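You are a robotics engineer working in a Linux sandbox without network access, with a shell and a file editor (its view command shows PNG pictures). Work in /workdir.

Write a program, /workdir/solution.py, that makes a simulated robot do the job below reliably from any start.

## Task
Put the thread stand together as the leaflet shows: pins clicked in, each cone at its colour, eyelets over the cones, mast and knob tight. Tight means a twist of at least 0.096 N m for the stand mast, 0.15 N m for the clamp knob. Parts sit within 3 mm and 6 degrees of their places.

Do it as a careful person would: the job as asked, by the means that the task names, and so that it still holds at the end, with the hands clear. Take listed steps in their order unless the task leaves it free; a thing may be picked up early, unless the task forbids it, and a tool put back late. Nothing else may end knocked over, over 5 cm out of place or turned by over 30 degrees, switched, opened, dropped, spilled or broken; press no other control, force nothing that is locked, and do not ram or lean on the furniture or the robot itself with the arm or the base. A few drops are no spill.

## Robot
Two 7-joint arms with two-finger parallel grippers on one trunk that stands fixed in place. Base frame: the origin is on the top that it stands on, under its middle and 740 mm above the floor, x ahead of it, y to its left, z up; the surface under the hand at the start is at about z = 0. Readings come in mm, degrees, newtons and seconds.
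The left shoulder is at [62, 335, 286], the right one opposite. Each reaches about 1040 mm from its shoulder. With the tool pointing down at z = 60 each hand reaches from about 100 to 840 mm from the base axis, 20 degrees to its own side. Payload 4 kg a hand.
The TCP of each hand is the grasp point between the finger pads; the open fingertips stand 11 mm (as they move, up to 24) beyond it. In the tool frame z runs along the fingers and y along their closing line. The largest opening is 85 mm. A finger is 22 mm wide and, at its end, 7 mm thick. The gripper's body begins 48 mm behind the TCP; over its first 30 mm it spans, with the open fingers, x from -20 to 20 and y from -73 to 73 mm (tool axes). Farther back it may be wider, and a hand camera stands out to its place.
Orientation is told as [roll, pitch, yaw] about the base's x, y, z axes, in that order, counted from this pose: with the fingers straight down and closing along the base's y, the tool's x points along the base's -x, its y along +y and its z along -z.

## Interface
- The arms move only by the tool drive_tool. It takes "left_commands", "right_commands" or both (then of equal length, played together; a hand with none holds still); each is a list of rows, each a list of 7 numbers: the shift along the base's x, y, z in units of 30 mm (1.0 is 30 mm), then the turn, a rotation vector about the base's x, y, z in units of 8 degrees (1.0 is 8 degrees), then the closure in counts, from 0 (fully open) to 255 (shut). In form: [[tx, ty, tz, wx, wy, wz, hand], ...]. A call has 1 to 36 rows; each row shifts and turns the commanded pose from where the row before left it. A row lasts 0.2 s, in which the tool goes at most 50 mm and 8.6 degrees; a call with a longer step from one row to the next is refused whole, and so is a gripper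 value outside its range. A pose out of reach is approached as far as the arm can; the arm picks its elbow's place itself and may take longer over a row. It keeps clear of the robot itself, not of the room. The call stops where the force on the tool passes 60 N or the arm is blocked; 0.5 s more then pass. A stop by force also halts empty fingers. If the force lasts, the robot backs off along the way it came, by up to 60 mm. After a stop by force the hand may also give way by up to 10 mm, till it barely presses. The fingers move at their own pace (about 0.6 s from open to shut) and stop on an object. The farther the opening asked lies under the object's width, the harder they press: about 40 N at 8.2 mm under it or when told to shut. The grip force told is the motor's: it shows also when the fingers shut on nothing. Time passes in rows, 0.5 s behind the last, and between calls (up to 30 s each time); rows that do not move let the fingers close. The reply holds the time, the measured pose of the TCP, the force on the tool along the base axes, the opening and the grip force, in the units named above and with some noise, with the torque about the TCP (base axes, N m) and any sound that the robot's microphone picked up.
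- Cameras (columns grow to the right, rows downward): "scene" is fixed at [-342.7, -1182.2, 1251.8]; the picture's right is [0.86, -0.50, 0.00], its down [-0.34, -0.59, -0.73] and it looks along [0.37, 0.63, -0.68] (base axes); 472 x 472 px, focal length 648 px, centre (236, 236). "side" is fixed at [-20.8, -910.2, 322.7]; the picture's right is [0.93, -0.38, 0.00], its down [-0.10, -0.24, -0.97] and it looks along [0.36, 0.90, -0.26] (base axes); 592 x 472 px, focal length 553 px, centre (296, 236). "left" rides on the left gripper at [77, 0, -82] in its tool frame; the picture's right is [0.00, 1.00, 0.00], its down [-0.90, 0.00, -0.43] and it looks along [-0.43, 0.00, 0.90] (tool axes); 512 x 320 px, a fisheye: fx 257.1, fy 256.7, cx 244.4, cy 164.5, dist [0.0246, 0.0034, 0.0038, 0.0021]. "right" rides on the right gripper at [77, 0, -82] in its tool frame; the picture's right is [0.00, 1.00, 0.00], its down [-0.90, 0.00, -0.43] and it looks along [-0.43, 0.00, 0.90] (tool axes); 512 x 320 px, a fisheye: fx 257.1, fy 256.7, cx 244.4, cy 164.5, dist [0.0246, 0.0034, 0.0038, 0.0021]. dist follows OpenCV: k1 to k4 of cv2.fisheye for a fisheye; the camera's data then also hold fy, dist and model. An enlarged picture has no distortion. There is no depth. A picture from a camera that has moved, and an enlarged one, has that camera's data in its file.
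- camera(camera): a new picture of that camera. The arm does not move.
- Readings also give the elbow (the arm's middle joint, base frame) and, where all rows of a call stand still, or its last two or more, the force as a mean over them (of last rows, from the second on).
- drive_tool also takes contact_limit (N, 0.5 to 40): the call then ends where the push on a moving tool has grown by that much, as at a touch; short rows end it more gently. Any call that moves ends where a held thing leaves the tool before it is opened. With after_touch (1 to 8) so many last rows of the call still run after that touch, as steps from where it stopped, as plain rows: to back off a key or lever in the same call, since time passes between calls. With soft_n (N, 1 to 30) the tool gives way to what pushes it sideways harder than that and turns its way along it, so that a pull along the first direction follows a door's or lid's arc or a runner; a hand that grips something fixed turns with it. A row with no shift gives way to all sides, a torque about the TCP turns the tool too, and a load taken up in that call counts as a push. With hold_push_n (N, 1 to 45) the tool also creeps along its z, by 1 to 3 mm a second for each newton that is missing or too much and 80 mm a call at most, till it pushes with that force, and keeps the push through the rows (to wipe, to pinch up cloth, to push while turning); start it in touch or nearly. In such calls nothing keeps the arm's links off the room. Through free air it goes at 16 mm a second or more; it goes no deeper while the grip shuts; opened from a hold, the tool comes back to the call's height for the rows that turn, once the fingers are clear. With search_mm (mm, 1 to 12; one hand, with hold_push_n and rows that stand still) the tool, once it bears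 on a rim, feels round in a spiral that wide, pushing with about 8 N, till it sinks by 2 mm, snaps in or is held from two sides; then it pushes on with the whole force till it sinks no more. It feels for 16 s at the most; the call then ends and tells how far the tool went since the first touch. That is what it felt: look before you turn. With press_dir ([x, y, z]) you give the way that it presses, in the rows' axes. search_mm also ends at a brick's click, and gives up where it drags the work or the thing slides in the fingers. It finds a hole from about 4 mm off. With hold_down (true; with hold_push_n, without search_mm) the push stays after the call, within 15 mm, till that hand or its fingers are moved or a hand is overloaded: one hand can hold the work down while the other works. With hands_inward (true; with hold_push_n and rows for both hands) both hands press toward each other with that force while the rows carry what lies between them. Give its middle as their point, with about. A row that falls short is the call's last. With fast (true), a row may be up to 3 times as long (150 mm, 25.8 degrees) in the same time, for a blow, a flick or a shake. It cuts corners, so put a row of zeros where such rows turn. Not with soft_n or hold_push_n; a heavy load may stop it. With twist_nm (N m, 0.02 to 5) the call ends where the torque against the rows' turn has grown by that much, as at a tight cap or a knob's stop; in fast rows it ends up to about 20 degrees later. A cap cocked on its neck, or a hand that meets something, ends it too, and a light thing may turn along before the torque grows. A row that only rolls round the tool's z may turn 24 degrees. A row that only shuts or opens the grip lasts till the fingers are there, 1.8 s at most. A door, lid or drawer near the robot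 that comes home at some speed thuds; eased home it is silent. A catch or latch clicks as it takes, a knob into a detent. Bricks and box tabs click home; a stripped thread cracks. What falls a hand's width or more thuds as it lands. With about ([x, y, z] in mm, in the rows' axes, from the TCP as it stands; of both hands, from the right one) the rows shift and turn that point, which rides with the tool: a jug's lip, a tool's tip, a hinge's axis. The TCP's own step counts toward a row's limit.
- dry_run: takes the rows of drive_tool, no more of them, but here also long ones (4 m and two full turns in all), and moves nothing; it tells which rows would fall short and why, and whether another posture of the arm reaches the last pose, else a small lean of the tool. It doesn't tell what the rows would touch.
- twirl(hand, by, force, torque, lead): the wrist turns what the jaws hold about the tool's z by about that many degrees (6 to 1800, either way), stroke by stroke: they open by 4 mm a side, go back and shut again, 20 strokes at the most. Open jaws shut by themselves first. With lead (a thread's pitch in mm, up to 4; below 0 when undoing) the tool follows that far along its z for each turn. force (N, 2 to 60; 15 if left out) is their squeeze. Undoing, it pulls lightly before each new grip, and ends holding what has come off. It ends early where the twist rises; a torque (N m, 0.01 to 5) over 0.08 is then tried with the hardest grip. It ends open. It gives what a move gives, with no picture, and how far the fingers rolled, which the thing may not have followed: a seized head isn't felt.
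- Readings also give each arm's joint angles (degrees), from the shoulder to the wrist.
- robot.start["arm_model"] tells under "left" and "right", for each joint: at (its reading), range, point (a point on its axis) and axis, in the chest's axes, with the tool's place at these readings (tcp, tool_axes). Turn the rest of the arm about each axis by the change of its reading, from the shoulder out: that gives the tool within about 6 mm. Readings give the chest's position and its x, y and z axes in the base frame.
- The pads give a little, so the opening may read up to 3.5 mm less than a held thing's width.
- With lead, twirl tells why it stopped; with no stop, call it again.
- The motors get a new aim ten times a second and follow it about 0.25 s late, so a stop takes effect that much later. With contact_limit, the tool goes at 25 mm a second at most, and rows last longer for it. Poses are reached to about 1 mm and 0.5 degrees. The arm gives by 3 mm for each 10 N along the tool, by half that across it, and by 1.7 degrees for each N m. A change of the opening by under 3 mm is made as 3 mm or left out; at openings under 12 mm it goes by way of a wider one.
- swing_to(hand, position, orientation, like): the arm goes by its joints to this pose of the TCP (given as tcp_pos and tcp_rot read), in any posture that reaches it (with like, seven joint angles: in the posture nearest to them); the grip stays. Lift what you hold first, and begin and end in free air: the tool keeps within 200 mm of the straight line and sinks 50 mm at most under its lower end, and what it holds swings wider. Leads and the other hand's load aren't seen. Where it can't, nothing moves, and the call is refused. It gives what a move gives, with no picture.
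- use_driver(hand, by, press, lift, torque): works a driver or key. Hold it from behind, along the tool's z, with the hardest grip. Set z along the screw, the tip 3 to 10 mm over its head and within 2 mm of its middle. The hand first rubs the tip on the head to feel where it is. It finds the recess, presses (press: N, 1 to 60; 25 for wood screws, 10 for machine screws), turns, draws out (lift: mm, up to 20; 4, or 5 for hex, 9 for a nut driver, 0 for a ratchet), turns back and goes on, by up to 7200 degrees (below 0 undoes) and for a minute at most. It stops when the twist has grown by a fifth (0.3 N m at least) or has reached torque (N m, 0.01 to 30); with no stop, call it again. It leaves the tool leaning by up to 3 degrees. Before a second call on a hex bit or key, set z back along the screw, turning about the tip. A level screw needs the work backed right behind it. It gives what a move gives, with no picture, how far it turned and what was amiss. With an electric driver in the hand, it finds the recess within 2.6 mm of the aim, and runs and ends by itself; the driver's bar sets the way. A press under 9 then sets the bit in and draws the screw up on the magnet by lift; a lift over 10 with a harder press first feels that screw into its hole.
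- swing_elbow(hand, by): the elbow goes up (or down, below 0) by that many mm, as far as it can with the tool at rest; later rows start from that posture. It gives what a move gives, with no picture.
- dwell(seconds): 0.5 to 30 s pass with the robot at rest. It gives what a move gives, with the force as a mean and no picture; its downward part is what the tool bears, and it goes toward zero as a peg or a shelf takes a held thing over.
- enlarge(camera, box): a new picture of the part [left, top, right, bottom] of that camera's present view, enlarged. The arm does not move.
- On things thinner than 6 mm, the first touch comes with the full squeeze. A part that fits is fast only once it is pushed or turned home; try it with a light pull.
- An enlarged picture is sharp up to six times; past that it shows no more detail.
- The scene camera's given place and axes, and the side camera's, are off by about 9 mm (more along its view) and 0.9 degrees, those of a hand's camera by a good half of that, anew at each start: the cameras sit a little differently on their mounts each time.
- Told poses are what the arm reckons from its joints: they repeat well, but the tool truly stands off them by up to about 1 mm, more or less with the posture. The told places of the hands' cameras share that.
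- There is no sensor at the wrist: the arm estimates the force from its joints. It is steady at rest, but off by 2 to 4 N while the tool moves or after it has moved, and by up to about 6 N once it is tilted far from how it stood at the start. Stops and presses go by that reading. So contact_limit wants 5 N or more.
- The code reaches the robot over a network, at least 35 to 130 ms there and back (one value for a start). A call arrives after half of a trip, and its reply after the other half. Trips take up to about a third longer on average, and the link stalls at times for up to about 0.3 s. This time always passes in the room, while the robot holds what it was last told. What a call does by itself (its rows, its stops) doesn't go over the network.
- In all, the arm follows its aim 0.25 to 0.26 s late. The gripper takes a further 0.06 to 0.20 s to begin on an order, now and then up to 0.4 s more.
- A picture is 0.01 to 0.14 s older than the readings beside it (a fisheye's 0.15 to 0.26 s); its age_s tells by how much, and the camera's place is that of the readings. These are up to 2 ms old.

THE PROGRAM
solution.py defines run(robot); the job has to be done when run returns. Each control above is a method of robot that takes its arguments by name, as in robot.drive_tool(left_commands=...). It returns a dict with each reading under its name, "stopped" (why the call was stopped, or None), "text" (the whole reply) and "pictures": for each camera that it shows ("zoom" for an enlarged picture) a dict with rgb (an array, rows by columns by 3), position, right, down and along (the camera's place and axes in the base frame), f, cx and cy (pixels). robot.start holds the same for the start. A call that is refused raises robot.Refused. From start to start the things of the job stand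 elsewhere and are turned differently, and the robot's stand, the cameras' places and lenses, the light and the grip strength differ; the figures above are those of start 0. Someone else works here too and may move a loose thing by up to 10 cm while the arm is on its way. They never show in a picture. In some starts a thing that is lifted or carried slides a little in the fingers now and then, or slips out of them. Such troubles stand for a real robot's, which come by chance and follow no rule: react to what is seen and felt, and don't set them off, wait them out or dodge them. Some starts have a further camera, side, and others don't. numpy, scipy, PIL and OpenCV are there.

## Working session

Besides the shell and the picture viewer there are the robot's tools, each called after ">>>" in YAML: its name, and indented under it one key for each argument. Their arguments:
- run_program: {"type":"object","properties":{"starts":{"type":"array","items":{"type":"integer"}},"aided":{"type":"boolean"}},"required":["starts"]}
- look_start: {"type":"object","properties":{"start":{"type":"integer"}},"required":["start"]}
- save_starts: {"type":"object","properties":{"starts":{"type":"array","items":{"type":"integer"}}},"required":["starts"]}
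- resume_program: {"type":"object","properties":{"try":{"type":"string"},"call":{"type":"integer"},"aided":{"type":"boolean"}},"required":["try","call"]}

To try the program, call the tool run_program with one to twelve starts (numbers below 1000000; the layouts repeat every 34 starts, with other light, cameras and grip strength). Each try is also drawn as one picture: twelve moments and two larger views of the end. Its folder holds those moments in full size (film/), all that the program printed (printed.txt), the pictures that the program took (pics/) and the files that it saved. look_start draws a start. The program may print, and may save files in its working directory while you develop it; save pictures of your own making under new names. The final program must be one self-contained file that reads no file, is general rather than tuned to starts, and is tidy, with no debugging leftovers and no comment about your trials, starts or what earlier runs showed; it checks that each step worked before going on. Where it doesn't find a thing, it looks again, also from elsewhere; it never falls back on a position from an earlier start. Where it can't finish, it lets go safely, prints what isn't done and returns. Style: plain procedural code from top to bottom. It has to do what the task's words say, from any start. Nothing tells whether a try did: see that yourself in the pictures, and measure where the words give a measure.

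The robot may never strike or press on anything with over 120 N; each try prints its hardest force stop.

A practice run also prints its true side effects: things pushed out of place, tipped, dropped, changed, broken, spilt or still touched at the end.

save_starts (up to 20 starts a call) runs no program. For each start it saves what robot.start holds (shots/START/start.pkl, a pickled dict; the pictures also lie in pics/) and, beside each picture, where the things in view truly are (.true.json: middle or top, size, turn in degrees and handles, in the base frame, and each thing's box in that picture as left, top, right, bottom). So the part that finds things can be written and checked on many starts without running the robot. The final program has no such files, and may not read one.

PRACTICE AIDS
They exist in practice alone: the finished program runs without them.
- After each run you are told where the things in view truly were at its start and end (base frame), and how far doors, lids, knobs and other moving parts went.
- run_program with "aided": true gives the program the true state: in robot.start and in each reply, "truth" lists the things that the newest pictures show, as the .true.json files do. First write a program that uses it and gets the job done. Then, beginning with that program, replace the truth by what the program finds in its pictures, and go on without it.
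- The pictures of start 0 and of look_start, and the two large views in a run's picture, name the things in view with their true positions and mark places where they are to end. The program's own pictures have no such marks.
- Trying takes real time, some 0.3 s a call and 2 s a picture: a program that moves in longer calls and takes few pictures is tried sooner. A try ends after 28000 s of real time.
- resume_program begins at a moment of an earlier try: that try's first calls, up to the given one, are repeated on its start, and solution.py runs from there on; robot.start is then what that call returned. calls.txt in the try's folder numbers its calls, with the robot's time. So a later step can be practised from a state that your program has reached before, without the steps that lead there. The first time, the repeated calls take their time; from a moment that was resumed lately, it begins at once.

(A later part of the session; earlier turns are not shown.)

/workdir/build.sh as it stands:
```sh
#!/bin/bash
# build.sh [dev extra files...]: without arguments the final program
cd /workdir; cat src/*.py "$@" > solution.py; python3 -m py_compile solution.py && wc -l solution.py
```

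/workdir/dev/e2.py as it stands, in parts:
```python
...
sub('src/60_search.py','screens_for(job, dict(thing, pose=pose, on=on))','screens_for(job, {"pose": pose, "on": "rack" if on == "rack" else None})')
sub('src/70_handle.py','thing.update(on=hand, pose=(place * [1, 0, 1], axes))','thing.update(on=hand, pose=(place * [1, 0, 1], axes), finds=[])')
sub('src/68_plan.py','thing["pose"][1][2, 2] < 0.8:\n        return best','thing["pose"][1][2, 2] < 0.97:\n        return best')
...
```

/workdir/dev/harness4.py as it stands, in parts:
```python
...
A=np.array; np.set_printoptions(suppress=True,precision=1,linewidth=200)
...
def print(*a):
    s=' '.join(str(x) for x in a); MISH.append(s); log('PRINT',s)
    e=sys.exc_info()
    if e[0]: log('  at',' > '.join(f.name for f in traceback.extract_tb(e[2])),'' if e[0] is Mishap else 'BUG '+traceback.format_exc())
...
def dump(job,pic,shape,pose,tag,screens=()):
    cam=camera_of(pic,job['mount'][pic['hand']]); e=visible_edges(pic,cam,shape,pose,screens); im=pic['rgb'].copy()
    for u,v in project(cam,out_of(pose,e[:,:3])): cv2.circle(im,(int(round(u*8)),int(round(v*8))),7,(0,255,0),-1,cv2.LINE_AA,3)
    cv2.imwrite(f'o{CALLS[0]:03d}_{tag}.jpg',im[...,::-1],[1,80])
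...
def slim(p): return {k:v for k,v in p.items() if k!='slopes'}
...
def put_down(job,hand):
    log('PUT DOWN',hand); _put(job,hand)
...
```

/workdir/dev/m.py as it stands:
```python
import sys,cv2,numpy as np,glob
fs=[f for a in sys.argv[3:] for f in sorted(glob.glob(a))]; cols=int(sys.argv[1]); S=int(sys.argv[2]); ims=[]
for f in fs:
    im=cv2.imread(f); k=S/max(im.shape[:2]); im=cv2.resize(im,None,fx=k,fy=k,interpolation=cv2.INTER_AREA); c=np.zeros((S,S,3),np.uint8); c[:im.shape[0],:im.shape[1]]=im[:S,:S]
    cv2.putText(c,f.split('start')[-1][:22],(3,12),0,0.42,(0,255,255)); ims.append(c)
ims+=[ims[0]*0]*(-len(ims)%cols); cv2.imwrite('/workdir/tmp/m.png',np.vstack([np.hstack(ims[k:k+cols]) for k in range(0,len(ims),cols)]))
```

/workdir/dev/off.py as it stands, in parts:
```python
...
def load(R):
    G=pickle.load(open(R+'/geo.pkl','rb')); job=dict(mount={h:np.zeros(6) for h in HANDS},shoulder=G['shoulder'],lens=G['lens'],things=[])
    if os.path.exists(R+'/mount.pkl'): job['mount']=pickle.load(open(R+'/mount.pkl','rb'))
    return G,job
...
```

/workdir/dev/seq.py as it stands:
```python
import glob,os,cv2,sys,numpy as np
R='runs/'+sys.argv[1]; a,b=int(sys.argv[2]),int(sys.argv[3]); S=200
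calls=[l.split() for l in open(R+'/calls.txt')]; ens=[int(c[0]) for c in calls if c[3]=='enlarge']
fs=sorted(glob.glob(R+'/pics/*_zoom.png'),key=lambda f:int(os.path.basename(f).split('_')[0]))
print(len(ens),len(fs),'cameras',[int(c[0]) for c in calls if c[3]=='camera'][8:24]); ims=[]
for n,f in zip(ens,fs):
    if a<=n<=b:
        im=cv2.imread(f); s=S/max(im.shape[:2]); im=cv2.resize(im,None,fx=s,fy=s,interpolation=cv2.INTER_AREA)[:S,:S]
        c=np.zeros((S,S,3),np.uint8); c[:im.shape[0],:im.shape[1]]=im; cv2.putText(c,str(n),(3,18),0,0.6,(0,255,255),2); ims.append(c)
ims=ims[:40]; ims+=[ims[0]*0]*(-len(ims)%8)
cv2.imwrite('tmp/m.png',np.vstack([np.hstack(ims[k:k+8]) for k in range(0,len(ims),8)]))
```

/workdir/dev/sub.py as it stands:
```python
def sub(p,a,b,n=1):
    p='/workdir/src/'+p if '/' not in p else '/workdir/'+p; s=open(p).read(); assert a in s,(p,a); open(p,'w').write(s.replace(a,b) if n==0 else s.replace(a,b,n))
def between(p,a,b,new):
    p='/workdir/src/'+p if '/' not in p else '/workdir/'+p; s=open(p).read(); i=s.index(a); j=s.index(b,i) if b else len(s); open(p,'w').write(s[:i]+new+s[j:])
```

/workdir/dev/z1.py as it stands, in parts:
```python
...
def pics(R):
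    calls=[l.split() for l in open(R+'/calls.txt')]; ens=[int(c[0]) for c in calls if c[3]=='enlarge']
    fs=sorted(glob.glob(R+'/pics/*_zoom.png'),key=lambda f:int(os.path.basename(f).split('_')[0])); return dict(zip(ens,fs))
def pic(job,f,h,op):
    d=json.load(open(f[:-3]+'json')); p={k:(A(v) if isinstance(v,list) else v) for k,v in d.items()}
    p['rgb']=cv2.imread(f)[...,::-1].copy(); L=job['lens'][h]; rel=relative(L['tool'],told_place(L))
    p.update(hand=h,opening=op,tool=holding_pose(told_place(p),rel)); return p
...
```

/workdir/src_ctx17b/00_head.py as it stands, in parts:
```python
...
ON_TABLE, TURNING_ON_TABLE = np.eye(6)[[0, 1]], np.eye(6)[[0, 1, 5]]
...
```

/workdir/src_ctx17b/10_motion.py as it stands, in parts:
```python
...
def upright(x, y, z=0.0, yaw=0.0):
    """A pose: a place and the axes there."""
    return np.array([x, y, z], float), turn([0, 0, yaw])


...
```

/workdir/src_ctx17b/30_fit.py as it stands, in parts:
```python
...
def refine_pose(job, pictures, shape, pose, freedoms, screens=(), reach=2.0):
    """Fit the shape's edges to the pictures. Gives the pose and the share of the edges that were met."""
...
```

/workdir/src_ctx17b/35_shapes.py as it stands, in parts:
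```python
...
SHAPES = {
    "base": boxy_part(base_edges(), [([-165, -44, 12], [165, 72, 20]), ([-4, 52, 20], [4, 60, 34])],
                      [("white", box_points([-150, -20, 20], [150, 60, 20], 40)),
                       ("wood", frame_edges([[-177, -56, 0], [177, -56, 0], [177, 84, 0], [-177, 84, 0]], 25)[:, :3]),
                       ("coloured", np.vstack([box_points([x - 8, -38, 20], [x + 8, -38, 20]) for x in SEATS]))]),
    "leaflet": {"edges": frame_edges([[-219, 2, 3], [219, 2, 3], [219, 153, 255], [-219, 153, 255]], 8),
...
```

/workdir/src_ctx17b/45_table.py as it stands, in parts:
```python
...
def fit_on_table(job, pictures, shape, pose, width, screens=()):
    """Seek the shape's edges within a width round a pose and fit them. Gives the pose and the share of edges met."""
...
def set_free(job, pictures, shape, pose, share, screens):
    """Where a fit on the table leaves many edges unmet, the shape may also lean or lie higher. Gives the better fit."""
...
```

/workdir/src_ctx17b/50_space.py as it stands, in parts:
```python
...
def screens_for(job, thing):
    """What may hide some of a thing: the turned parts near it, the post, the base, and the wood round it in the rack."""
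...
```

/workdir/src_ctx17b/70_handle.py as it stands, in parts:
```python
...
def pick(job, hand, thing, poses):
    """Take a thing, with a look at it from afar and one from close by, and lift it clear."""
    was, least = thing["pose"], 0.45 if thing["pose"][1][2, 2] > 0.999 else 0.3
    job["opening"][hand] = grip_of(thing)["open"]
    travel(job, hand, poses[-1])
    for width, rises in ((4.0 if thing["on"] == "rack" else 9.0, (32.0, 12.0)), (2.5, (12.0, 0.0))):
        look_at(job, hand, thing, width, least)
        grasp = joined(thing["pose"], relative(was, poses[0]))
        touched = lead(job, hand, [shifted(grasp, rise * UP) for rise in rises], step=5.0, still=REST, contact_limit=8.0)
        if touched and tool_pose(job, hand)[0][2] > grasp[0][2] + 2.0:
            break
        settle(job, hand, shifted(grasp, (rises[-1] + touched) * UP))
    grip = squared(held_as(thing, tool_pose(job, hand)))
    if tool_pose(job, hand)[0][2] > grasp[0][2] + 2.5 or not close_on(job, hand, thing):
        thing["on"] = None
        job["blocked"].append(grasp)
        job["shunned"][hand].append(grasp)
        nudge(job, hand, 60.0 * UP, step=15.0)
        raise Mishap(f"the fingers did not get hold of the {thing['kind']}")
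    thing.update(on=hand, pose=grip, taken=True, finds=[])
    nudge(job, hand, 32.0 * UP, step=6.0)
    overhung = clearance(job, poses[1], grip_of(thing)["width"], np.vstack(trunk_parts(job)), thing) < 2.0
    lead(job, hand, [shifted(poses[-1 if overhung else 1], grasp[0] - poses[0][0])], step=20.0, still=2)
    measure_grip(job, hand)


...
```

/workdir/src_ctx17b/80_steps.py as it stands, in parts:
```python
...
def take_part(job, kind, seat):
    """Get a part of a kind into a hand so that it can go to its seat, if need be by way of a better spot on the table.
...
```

View /workdir/tmp/m.png

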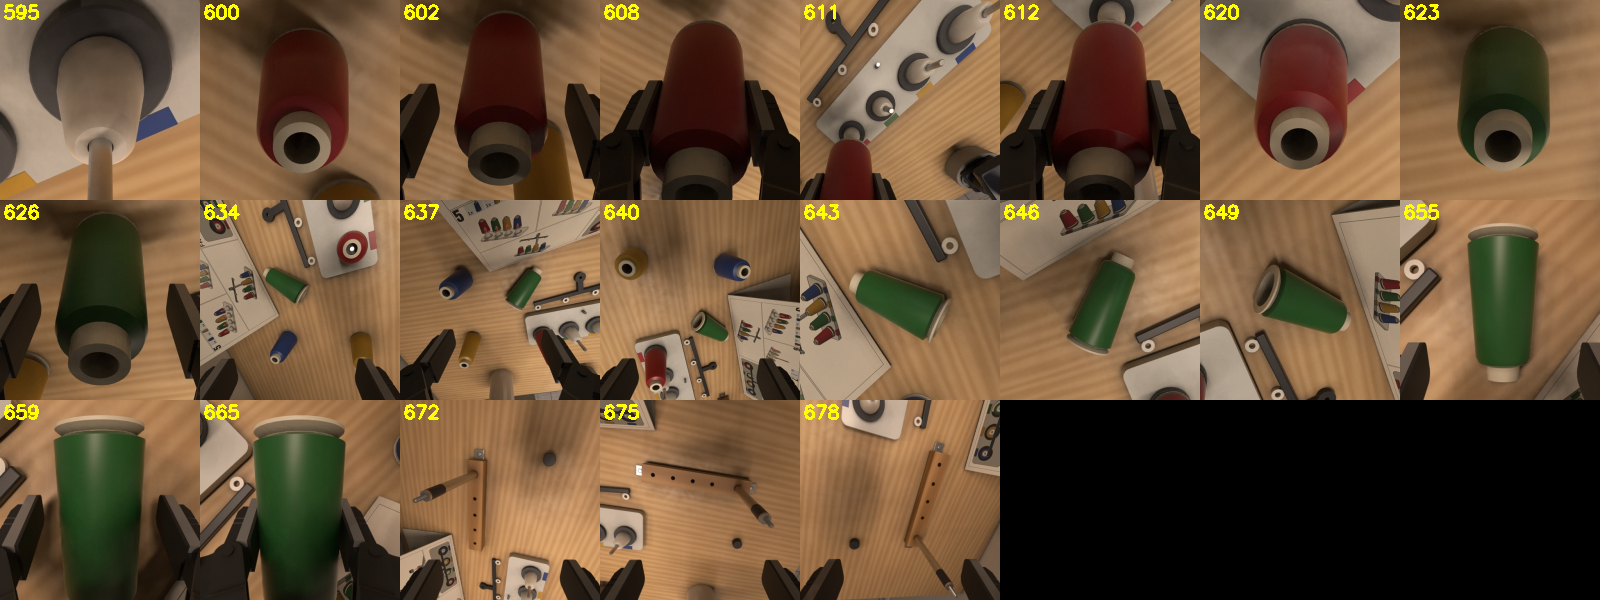

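```bash
cd /workdir && python3 dev/seq.py 058_start196 575 740; cp tmp/m.png tmp/n.png; python3 dev/seq.py 058_start188 590 740
```

```text
199 199 cameras [31, 34]
155 155 cameras [31, 34]
```

View /workdir/tmp/n.png

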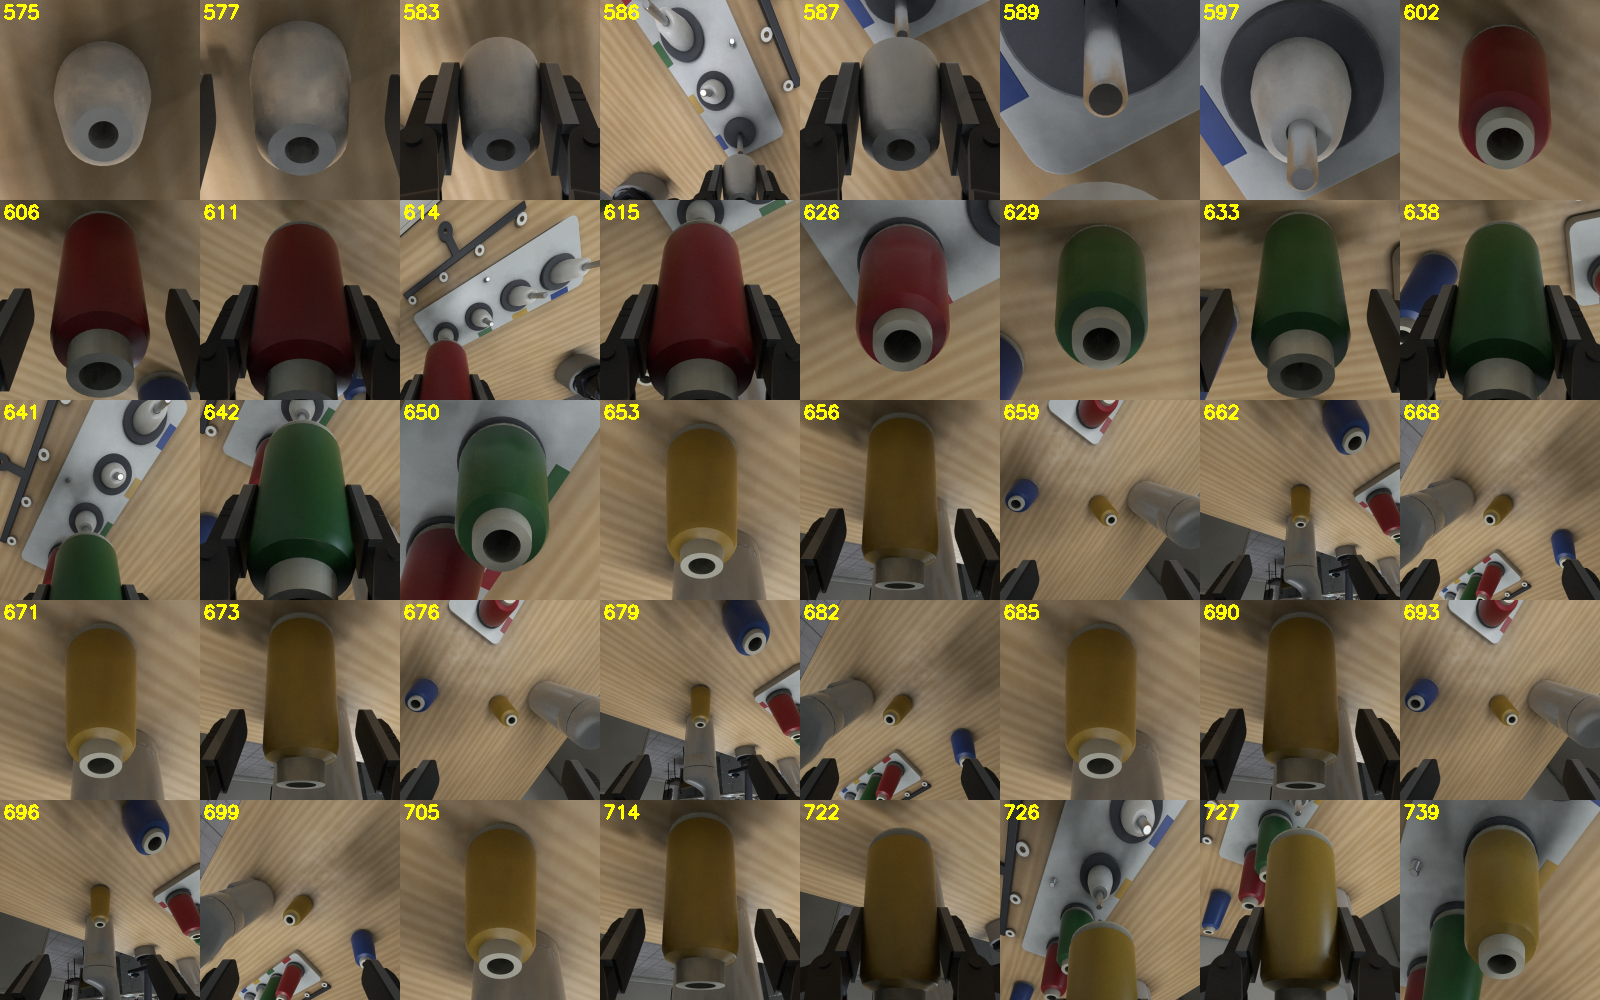

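View /workdir/tmp/m.png

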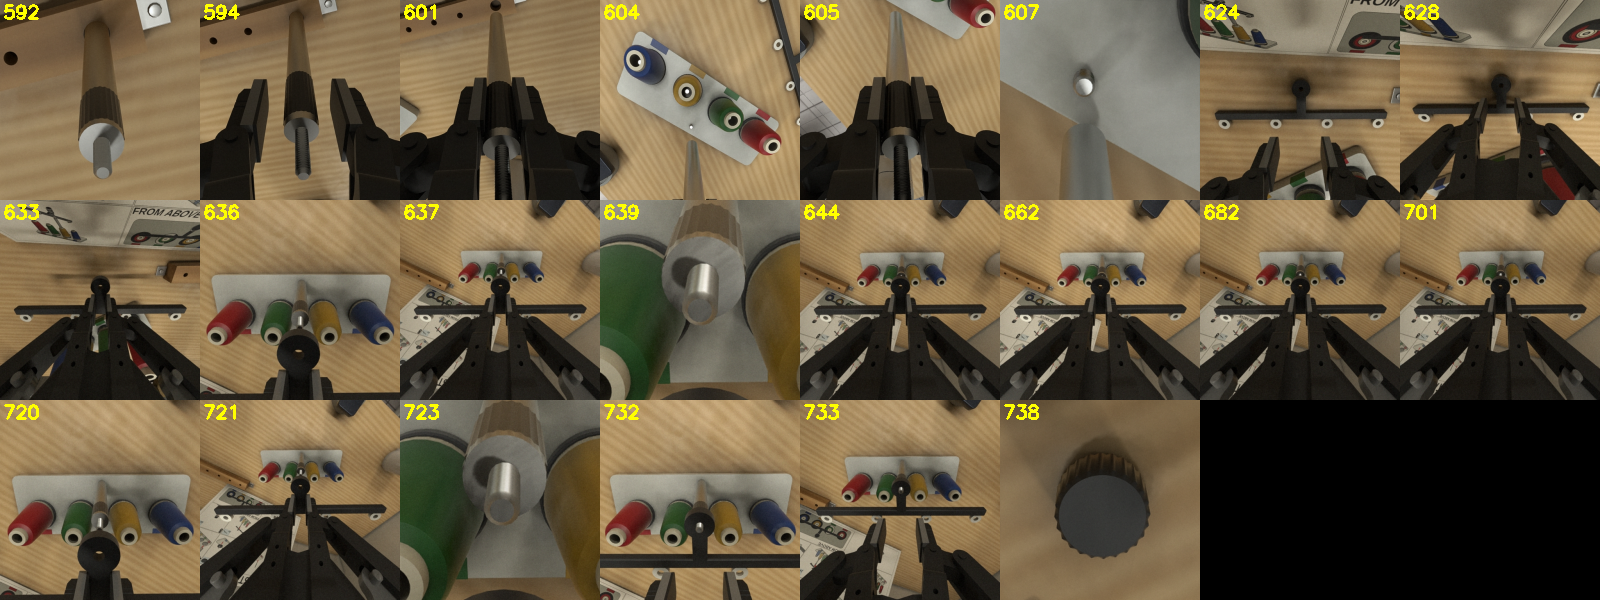

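```bash
cd /workdir; cat > dev/x20.py <<'E'


def try_cone(job):
    cone=next(t for t in job['things'] if t['kind']=='yellow cone'); take_part(job,'yellow cone',A([40,0,29.])); put_down(job,cone['on'])
def steps(job): return [('cone',try_cone,[])]
_look=look_at; _take=take_picture
def take_picture(*a):
    J['pic']=_take(*a); return J['pic']
def look_at(job,hand,thing,width,least):
    pose,scr=thing['pose'],screens_for(job,thing)
    try: _look(job,hand,thing,width,least)
    finally: pickle.dump(dict(pic=slim(J['pic']),mount=job['mount'],kind=thing['kind'],pose=pose,screens=scr,width=width),open(f'look{CALLS[0]:03d}.pkl','wb'))
E
./build.sh dev/harness4.py dev/x20.py
```

```text
2336 solution.py
```

>>> run_program:
  starts: [196]

```text
start 196: the program ran to its end; ended at 179 s after 109 calls; force stops 0; side effects: none; picture: runs/059_start196/film.png
truly, at the start (base frame, mm): stand base middle [293.0, 127.0, 17.0], turned -93.0 degrees; felt pad middle [236.0, -273.0, 5.0], turned -106.0 degrees; cone insert middle [155.0, 117.0, 22.0], turned 138.0 degrees; thread cone middle [447.0, 601.0, 54.0], turned 19.0 degrees; felt pad middle [373.0, -399.0, 5.0], turned 16.0 degrees; cone insert middle [355.0, 585.0, 22.0], turned 110.0 degrees; thread cone middle [377.0, 357.0, 54.0], turned -6.0 degrees; felt pad middle [319.0, -129.0, 5.0], turned -11.0 degrees; cone insert middle [481.0, 439.0, 22.0], turned 23.0 degrees; thread cone middle [161.0, 406.0, 54.0], turned 47.0 degrees; felt pad middle [117.0, 20.0, 5.0], turned 81.0 degrees; cone insert middle [228.0, 596.0, 22.0], turned 21.0 degrees; thread cone middle [330.0, 455.0, 54.0], turned 5.0 degrees; guide bar middle [414.0, 150.0, 5.0], turned -90.0 degrees; spool pin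 middle [445.0, -60.0, 56.0], turned 0.0 degrees; spool pin middle [445.0, -105.0, 56.0], turned 0.0 degrees
truly, at the end (base frame, mm): stand base middle [293.0, 127.0, 17.0], turned -93.0 degrees; felt pad middle [236.0, -273.0, 5.0], turned -106.0 degrees; cone insert middle [155.0, 117.0, 22.0], turned 138.0 degrees; thread cone middle [447.0, 601.0, 54.0], turned 19.0 degrees; felt pad middle [373.0, -399.0, 5.0], turned 16.0 degrees; cone insert middle [355.0, 585.0, 22.0], turned 110.0 degrees; thread cone middle [377.0, 357.0, 54.0], turned -6.0 degrees; felt pad middle [319.0, -129.0, 5.0], turned -11.0 degrees; cone insert middle [481.0, 439.0, 22.0], turned 23.0 degrees; thread cone middle [479.0, 358.0, 54.0], turned 2.0 degrees; felt pad middle [117.0, 20.0, 5.0], turned 81.0 degrees; cone insert middle [228.0, 596.0, 22.0], turned 21.0 degrees; thread cone middle [330.0, 455.0, 54.0], turned 5.0 degrees; guide bar middle [414.0, 150.0, 5.0], turned -90.0 degrees; spool pin middle [445.0, -60.0, 56.0], turned 0.0 degrees; spool pin middle [445.0, -105.0, 56.0], turned 0.0 degrees
 real 149
```

```bash
cd /workdir && ./build.sh; grep -E 'fit cone|PICK|PRINT|mount.* [4-8] ' runs/059_start196/log.txt | cut -c1-130; python3 dev/m.py 4 380 $(ls runs/059_start196/o*_cone.jpg | head -4)
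```

```text
2209 solution.py
[57 78] mount right 7 [-2.5  1.1 -2.1  0.   0.  -0.2] [278.5 127.4   0. ] 0.22
[83 115] mount left 8 [ 1.  -1.   6.8  0.9 -0.1 -0.1] [277.9 128.2   0. ] 0.31
[86 136] PICK yellow cone left [159.7 406.9   0. ] yaw,pitch [-135.  -25.]
[89 140] fit cone [159.5 405.4   0. ] 0.0 d [-0.2 -1.5  0. ] share 0.89
[91 146] fit cone [157.4 402.2   0. ] 0.0 d [-2.1 -3.2  0. ] share 0.50
```

View /workdir/tmp/m.png

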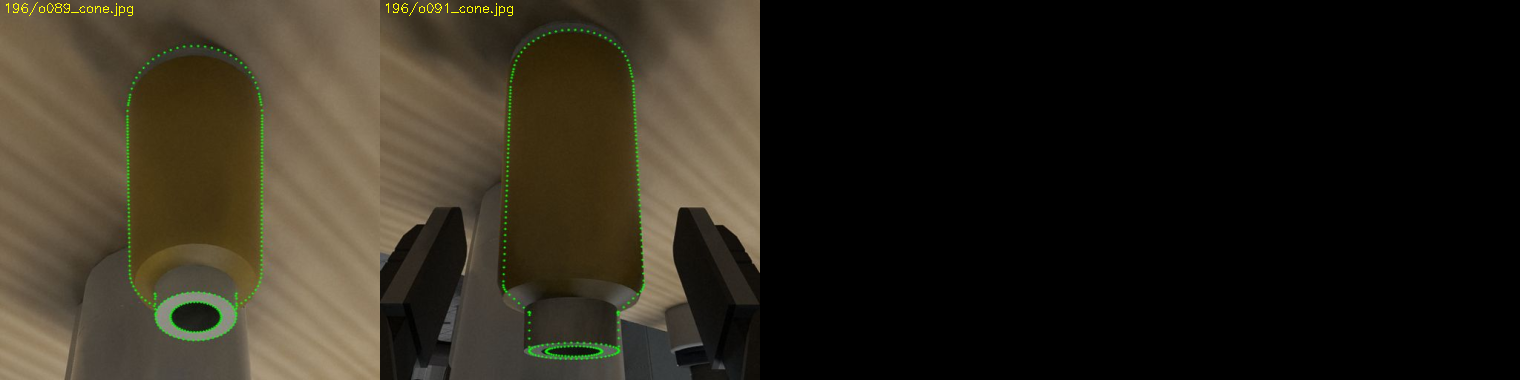

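```bash
cd /workdir && cat > dev/z4.py <<'E'
__name__='x'; exec(open('/workdir/dev/z1.py').read())
def test(job,p,pose,w,scr):
    sh=SHAPES['yellow cone']; a=fit_on_table(job,[p],sh,pose,w,scr); b=refine_pose(job,[p],sh,pose,ON_TABLE,scr,1.5)
    c=refine_pose(job,[p],sh,pose,np.eye(6)[:3],scr,1.5); d=refine_pose(job,[p],sh,a[0],np.eye(6)[:3],scr,1.5); e=set_free(job,[p],sh,*a,scr)
    print(' | '.join(f'{(r[0][0]-pose[0]).round(1)} {r[1]:.2f}' for r in (a,b,c,d,e))); return a[0]
for n in (89,91):
    d=pickle.load(open(f'/workdir/runs/059_start196/look{n:03d}.pkl','rb')); test({'mount':d['mount']},d['pic'],d['pose'],d['width'],d['screens'])
job=pickle.load(open(sorted(glob.glob('/workdir/runs/059_start196/job*.pkl'))[-1],'rb')); P=pics('/workdir/runs/058_start196')
for far,near in ((653,656),(671,673),(685,690),(705,714)):
    f=test(job,pic(job,P[far],'left',68),upright(159.7,406.9),9.0,d['screens']); test(job,pic(job,P[near],'left',68),f,2.5,d['screens'])
E
python3 dev/z4.py
```

```text
[-0.2 -1.5  0. ] 0.89 | [-0.2 -1.5  0. ] 0.89 | [ 0.4 -0.9  0.7] 0.93 | [ 0.4 -0.9  0.7] 0.93 | [-0.2 -1.5  0. ] 0.89
[-2.1 -3.2  0. ] 0.50 | [0.6 0.8 0. ] 0.61 | [ 0.6  0.7 -0. ] 0.59 | [-1.3 -2.   0.3] 0.58 | [0.6 0.7 0.8] 0.77
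[-1.6 -3.7  0. ] 0.69 | [0.4 0.5 0. ] 0.13 | [-0.7 -0.2 -1. ] 0.15 | [-0.1 -2.8  1.4] 0.90 | [-1.6 -3.7  0. ] 0.69
[0.7 0.5 0. ] 0.58 | [0.7 0.5 0. ] 0.57 | [1.  0.6 0.4] 0.65 | [1.  0.6 0.4] 0.65 | [1.1 0.7 1.3] 0.80
[-1.2 -3.7  0. ] 0.77 | [0.1 0.7 0. ] 0.15 | [-0.4  0.1 -0.7] 0.16 | [ 0.1 -2.9  1.2] 0.89 | [-1.2 -3.7  0. ] 0.77
[0.6 0.5 0. ] 0.60 | [0.6 0.5 0. ] 0.59 | [0.8 0.6 0.3] 0.66 | [0.8 0.6 0.3] 0.67 | [1.  0.7 1.2] 0.78
[-1.5 -3.3  0. ] 0.83 | [-0.3 -0.5  0. ] 0.13 | [-0.9 -0.5 -1.4] 0.15 | [-0.3 -2.7  1.1] 0.92 | [-1.5 -3.3  0. ] 0.83
[0.7 0.2 0. ] 0.62 | [0.7 0.2 0. ] 0.63 | [0.9 0.3 0.2] 0.62 | [0.9 0.3 0.2] 0.62 | [0.6 0.1 1. ] 0.75
[-1.5 -3.9  0. ] 0.69 | [0.2 0.4 0. ] 0.15 | [-0.4 -0.  -0.6] 0.15 | [ 0.1 -2.9  1.5] 0.89 | [-1.5 -3.9  0. ] 0.69
[0.7 0.6 0. ] 0.57 | [0.7 0.5 0. ] 0.56 | [1.  0.7 0.5] 0.62 | [1.  0.7 0.5] 0.63 | [1.  0.7 1.3] 0.77
```

```bash
cd /workdir && sed -n '/^def strain/,/^def easiest/p' src/50_space.py; python3 - <<'E'
import re,glob,collections
low=collections.defaultdict(list)
for f in sorted(glob.glob('runs/0[45][0-9]_*/log.txt')+glob.glob('runs/037_*/log.txt')):
    k=None
    for l in open(f):
        if ' PICK ' in l: k=0; far=None
        m=re.search(r'fit (pin|pad|insert|cone|mast|bar|knob) .*share (.*)',l)
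        if m and k is not None and k<2:
            s=float(m[2])
            if s<0.55: low[k].append(f"{m[1]} {s}"+(f"(far {far})" if k else ''))
            far=s; k+=1
for k in low: print(k,', '.join(sorted(low[k])))
E
```

```text
def strain(job, hand, poses, opening, points, floor=0.0, limit=np.inf):
    """A cost for working at these poses: low where the arm is at ease and the hand has room, endless where it cannot."""
    postures = [posture(job, hand, pose) for pose in poses]
    if min(slack for _, _, slack in postures) < 0.0:
        return np.inf
    across = np.sign(job["shoulder"][hand][1])
    cost = max((joints[6] / 45.0) ** 2 + (joints[4] / 20.0) ** 2 + ((joints[3] - 95.0) / 30.0) ** 4
               + (max(28.0 - joints[5], 0.0) / 5.0) ** 2 + (np.clip(across * joints[0] - 55.0, 0.0, 38.0) / 5.0) ** 2
               for joints, _, _ in postures)
    failures = sum(max((math.dist(pose[0], place) < 80.0) * (0.4 + 0.6 * (np.sum(pose[1] * axes) > 2.6)) for pose in poses)
                   for place, axes in job["shunned"][hand])
    cost += 9.0 * (5.0 ** failures - 1.0)
    for place, axes in job["blocked"]:
        cost += 150.0 * math.exp(-(math.dist(poses[0][0], place) / 20.0) ** 2) * (poses[0][1][:, 1] @ axes[:, 1]) ** 8
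    gap = 25.0
    for pose in poses:
        if cost + (25.0 - gap) ** 2 / 6.0 >= limit or gap < 2.0:
            break
        gap = min(gap, clearance(job, pose, opening, points, floor=floor))
    return cost + (25.0 - gap) ** 2 / 6.0 if gap >= 2.0 else np.inf


def easiest(job, hand, options, opening, points, floor=0.0, limit=np.inf):
1 bar 0.21(far 0.98), cone 0.04(far 0.93), cone 0.08(far 0.91), cone 0.26(far 0.44), cone 0.37(far 0.81), cone 0.38(far 0.94), cone 0.44(far 0.87), cone 0.49(far 0.9), cone 0.5(far 0.88), cone 0.5(far 0.89), cone 0.53(far 0.9), cone 0.54(far 0.91), insert 0.0(far 1.0), insert 0.01(far 1.0), insert 0.05(far 0.99), insert 0.14(far 0.91), knob 0.0(far 0.79), pad 0.0(far 0.94), pad 0.0(far 0.94), pad 0.0(far 0.98), pad 0.0(far 0.98), pad 0.02(far 0.94), pad 0.02(far 0.98), pad 0.02(far 0.98), pad 0.53(far 0.98), pin 0.21(far 0.33), pin 0.25(far 0.3), pin 0.3(far 0.5), pin 0.33(far 0.4), pin 0.42(far 0.4), pin 0.49(far 0.53)
0 cone 0.0, cone 0.01, cone 0.02, cone 0.08, cone 0.44, insert 0.07, insert 0.08, insert 0.08, insert 0.11, insert 0.11, insert 0.15, insert 0.15, insert 0.16, insert 0.16, insert 0.2, insert 0.52, pin 0.05, pin 0.15, pin 0.18, pin 0.2, pin 0.21, pin 0.23, pin 0.3, pin 0.3, pin 0.32, pin 0.33, pin 0.4, pin 0.4, pin 0.43, pin 0.43, pin 0.44, pin 0.45, pin 0.48, pin 0.5, pin 0.5, pin 0.5, pin 0.52, pin 0.53, pin 0.53
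```

```bash
cd /workdir && python3 - <<'E'
import sys; sys.path.insert(0,'dev')
from sub import sub
sub('70_handle.py','''    was, least = thing["pose"], 0.45 if thing["pose"][1][2, 2] > 0.999 else 0.3
''','''    was = thing["pose"]
    afar = (4.0 if thing["on"] == "rack" else 9.0, 0.45 if was[1][2, 2] > 0.999 else 0.3, (32.0, 12.0))
''')
sub('70_handle.py','''    for width, rises in ((4.0 if thing["on"] == "rack" else 9.0, (32.0, 12.0)), (2.5, (12.0, 0.0))):
''','''    for width, least, rises in (afar, (2.5, 0.3, (12.0, 0.0))):
''')
E
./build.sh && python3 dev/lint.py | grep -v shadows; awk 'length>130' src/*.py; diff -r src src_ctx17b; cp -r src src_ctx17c
```

```text
2210 solution.py
unused top {'run'}
diff -r src/70_handle.py src_ctx17b/70_handle.py
34,35c34
<     was = thing["pose"]
<     afar = (4.0 if thing["on"] == "rack" else 9.0, 0.45 if was[1][2, 2] > 0.999 else 0.3, (32.0, 12.0))
---
>     was, least = thing["pose"], 0.45 if thing["pose"][1][2, 2] > 0.999 else 0.3
38c37
<     for width, least, rises in (afar, (2.5, 0.3, (12.0, 0.0))):
---
>     for width, rises in ((4.0 if thing["on"] == "rack" else 9.0, (32.0, 12.0)), (2.5, (12.0, 0.0))):
```

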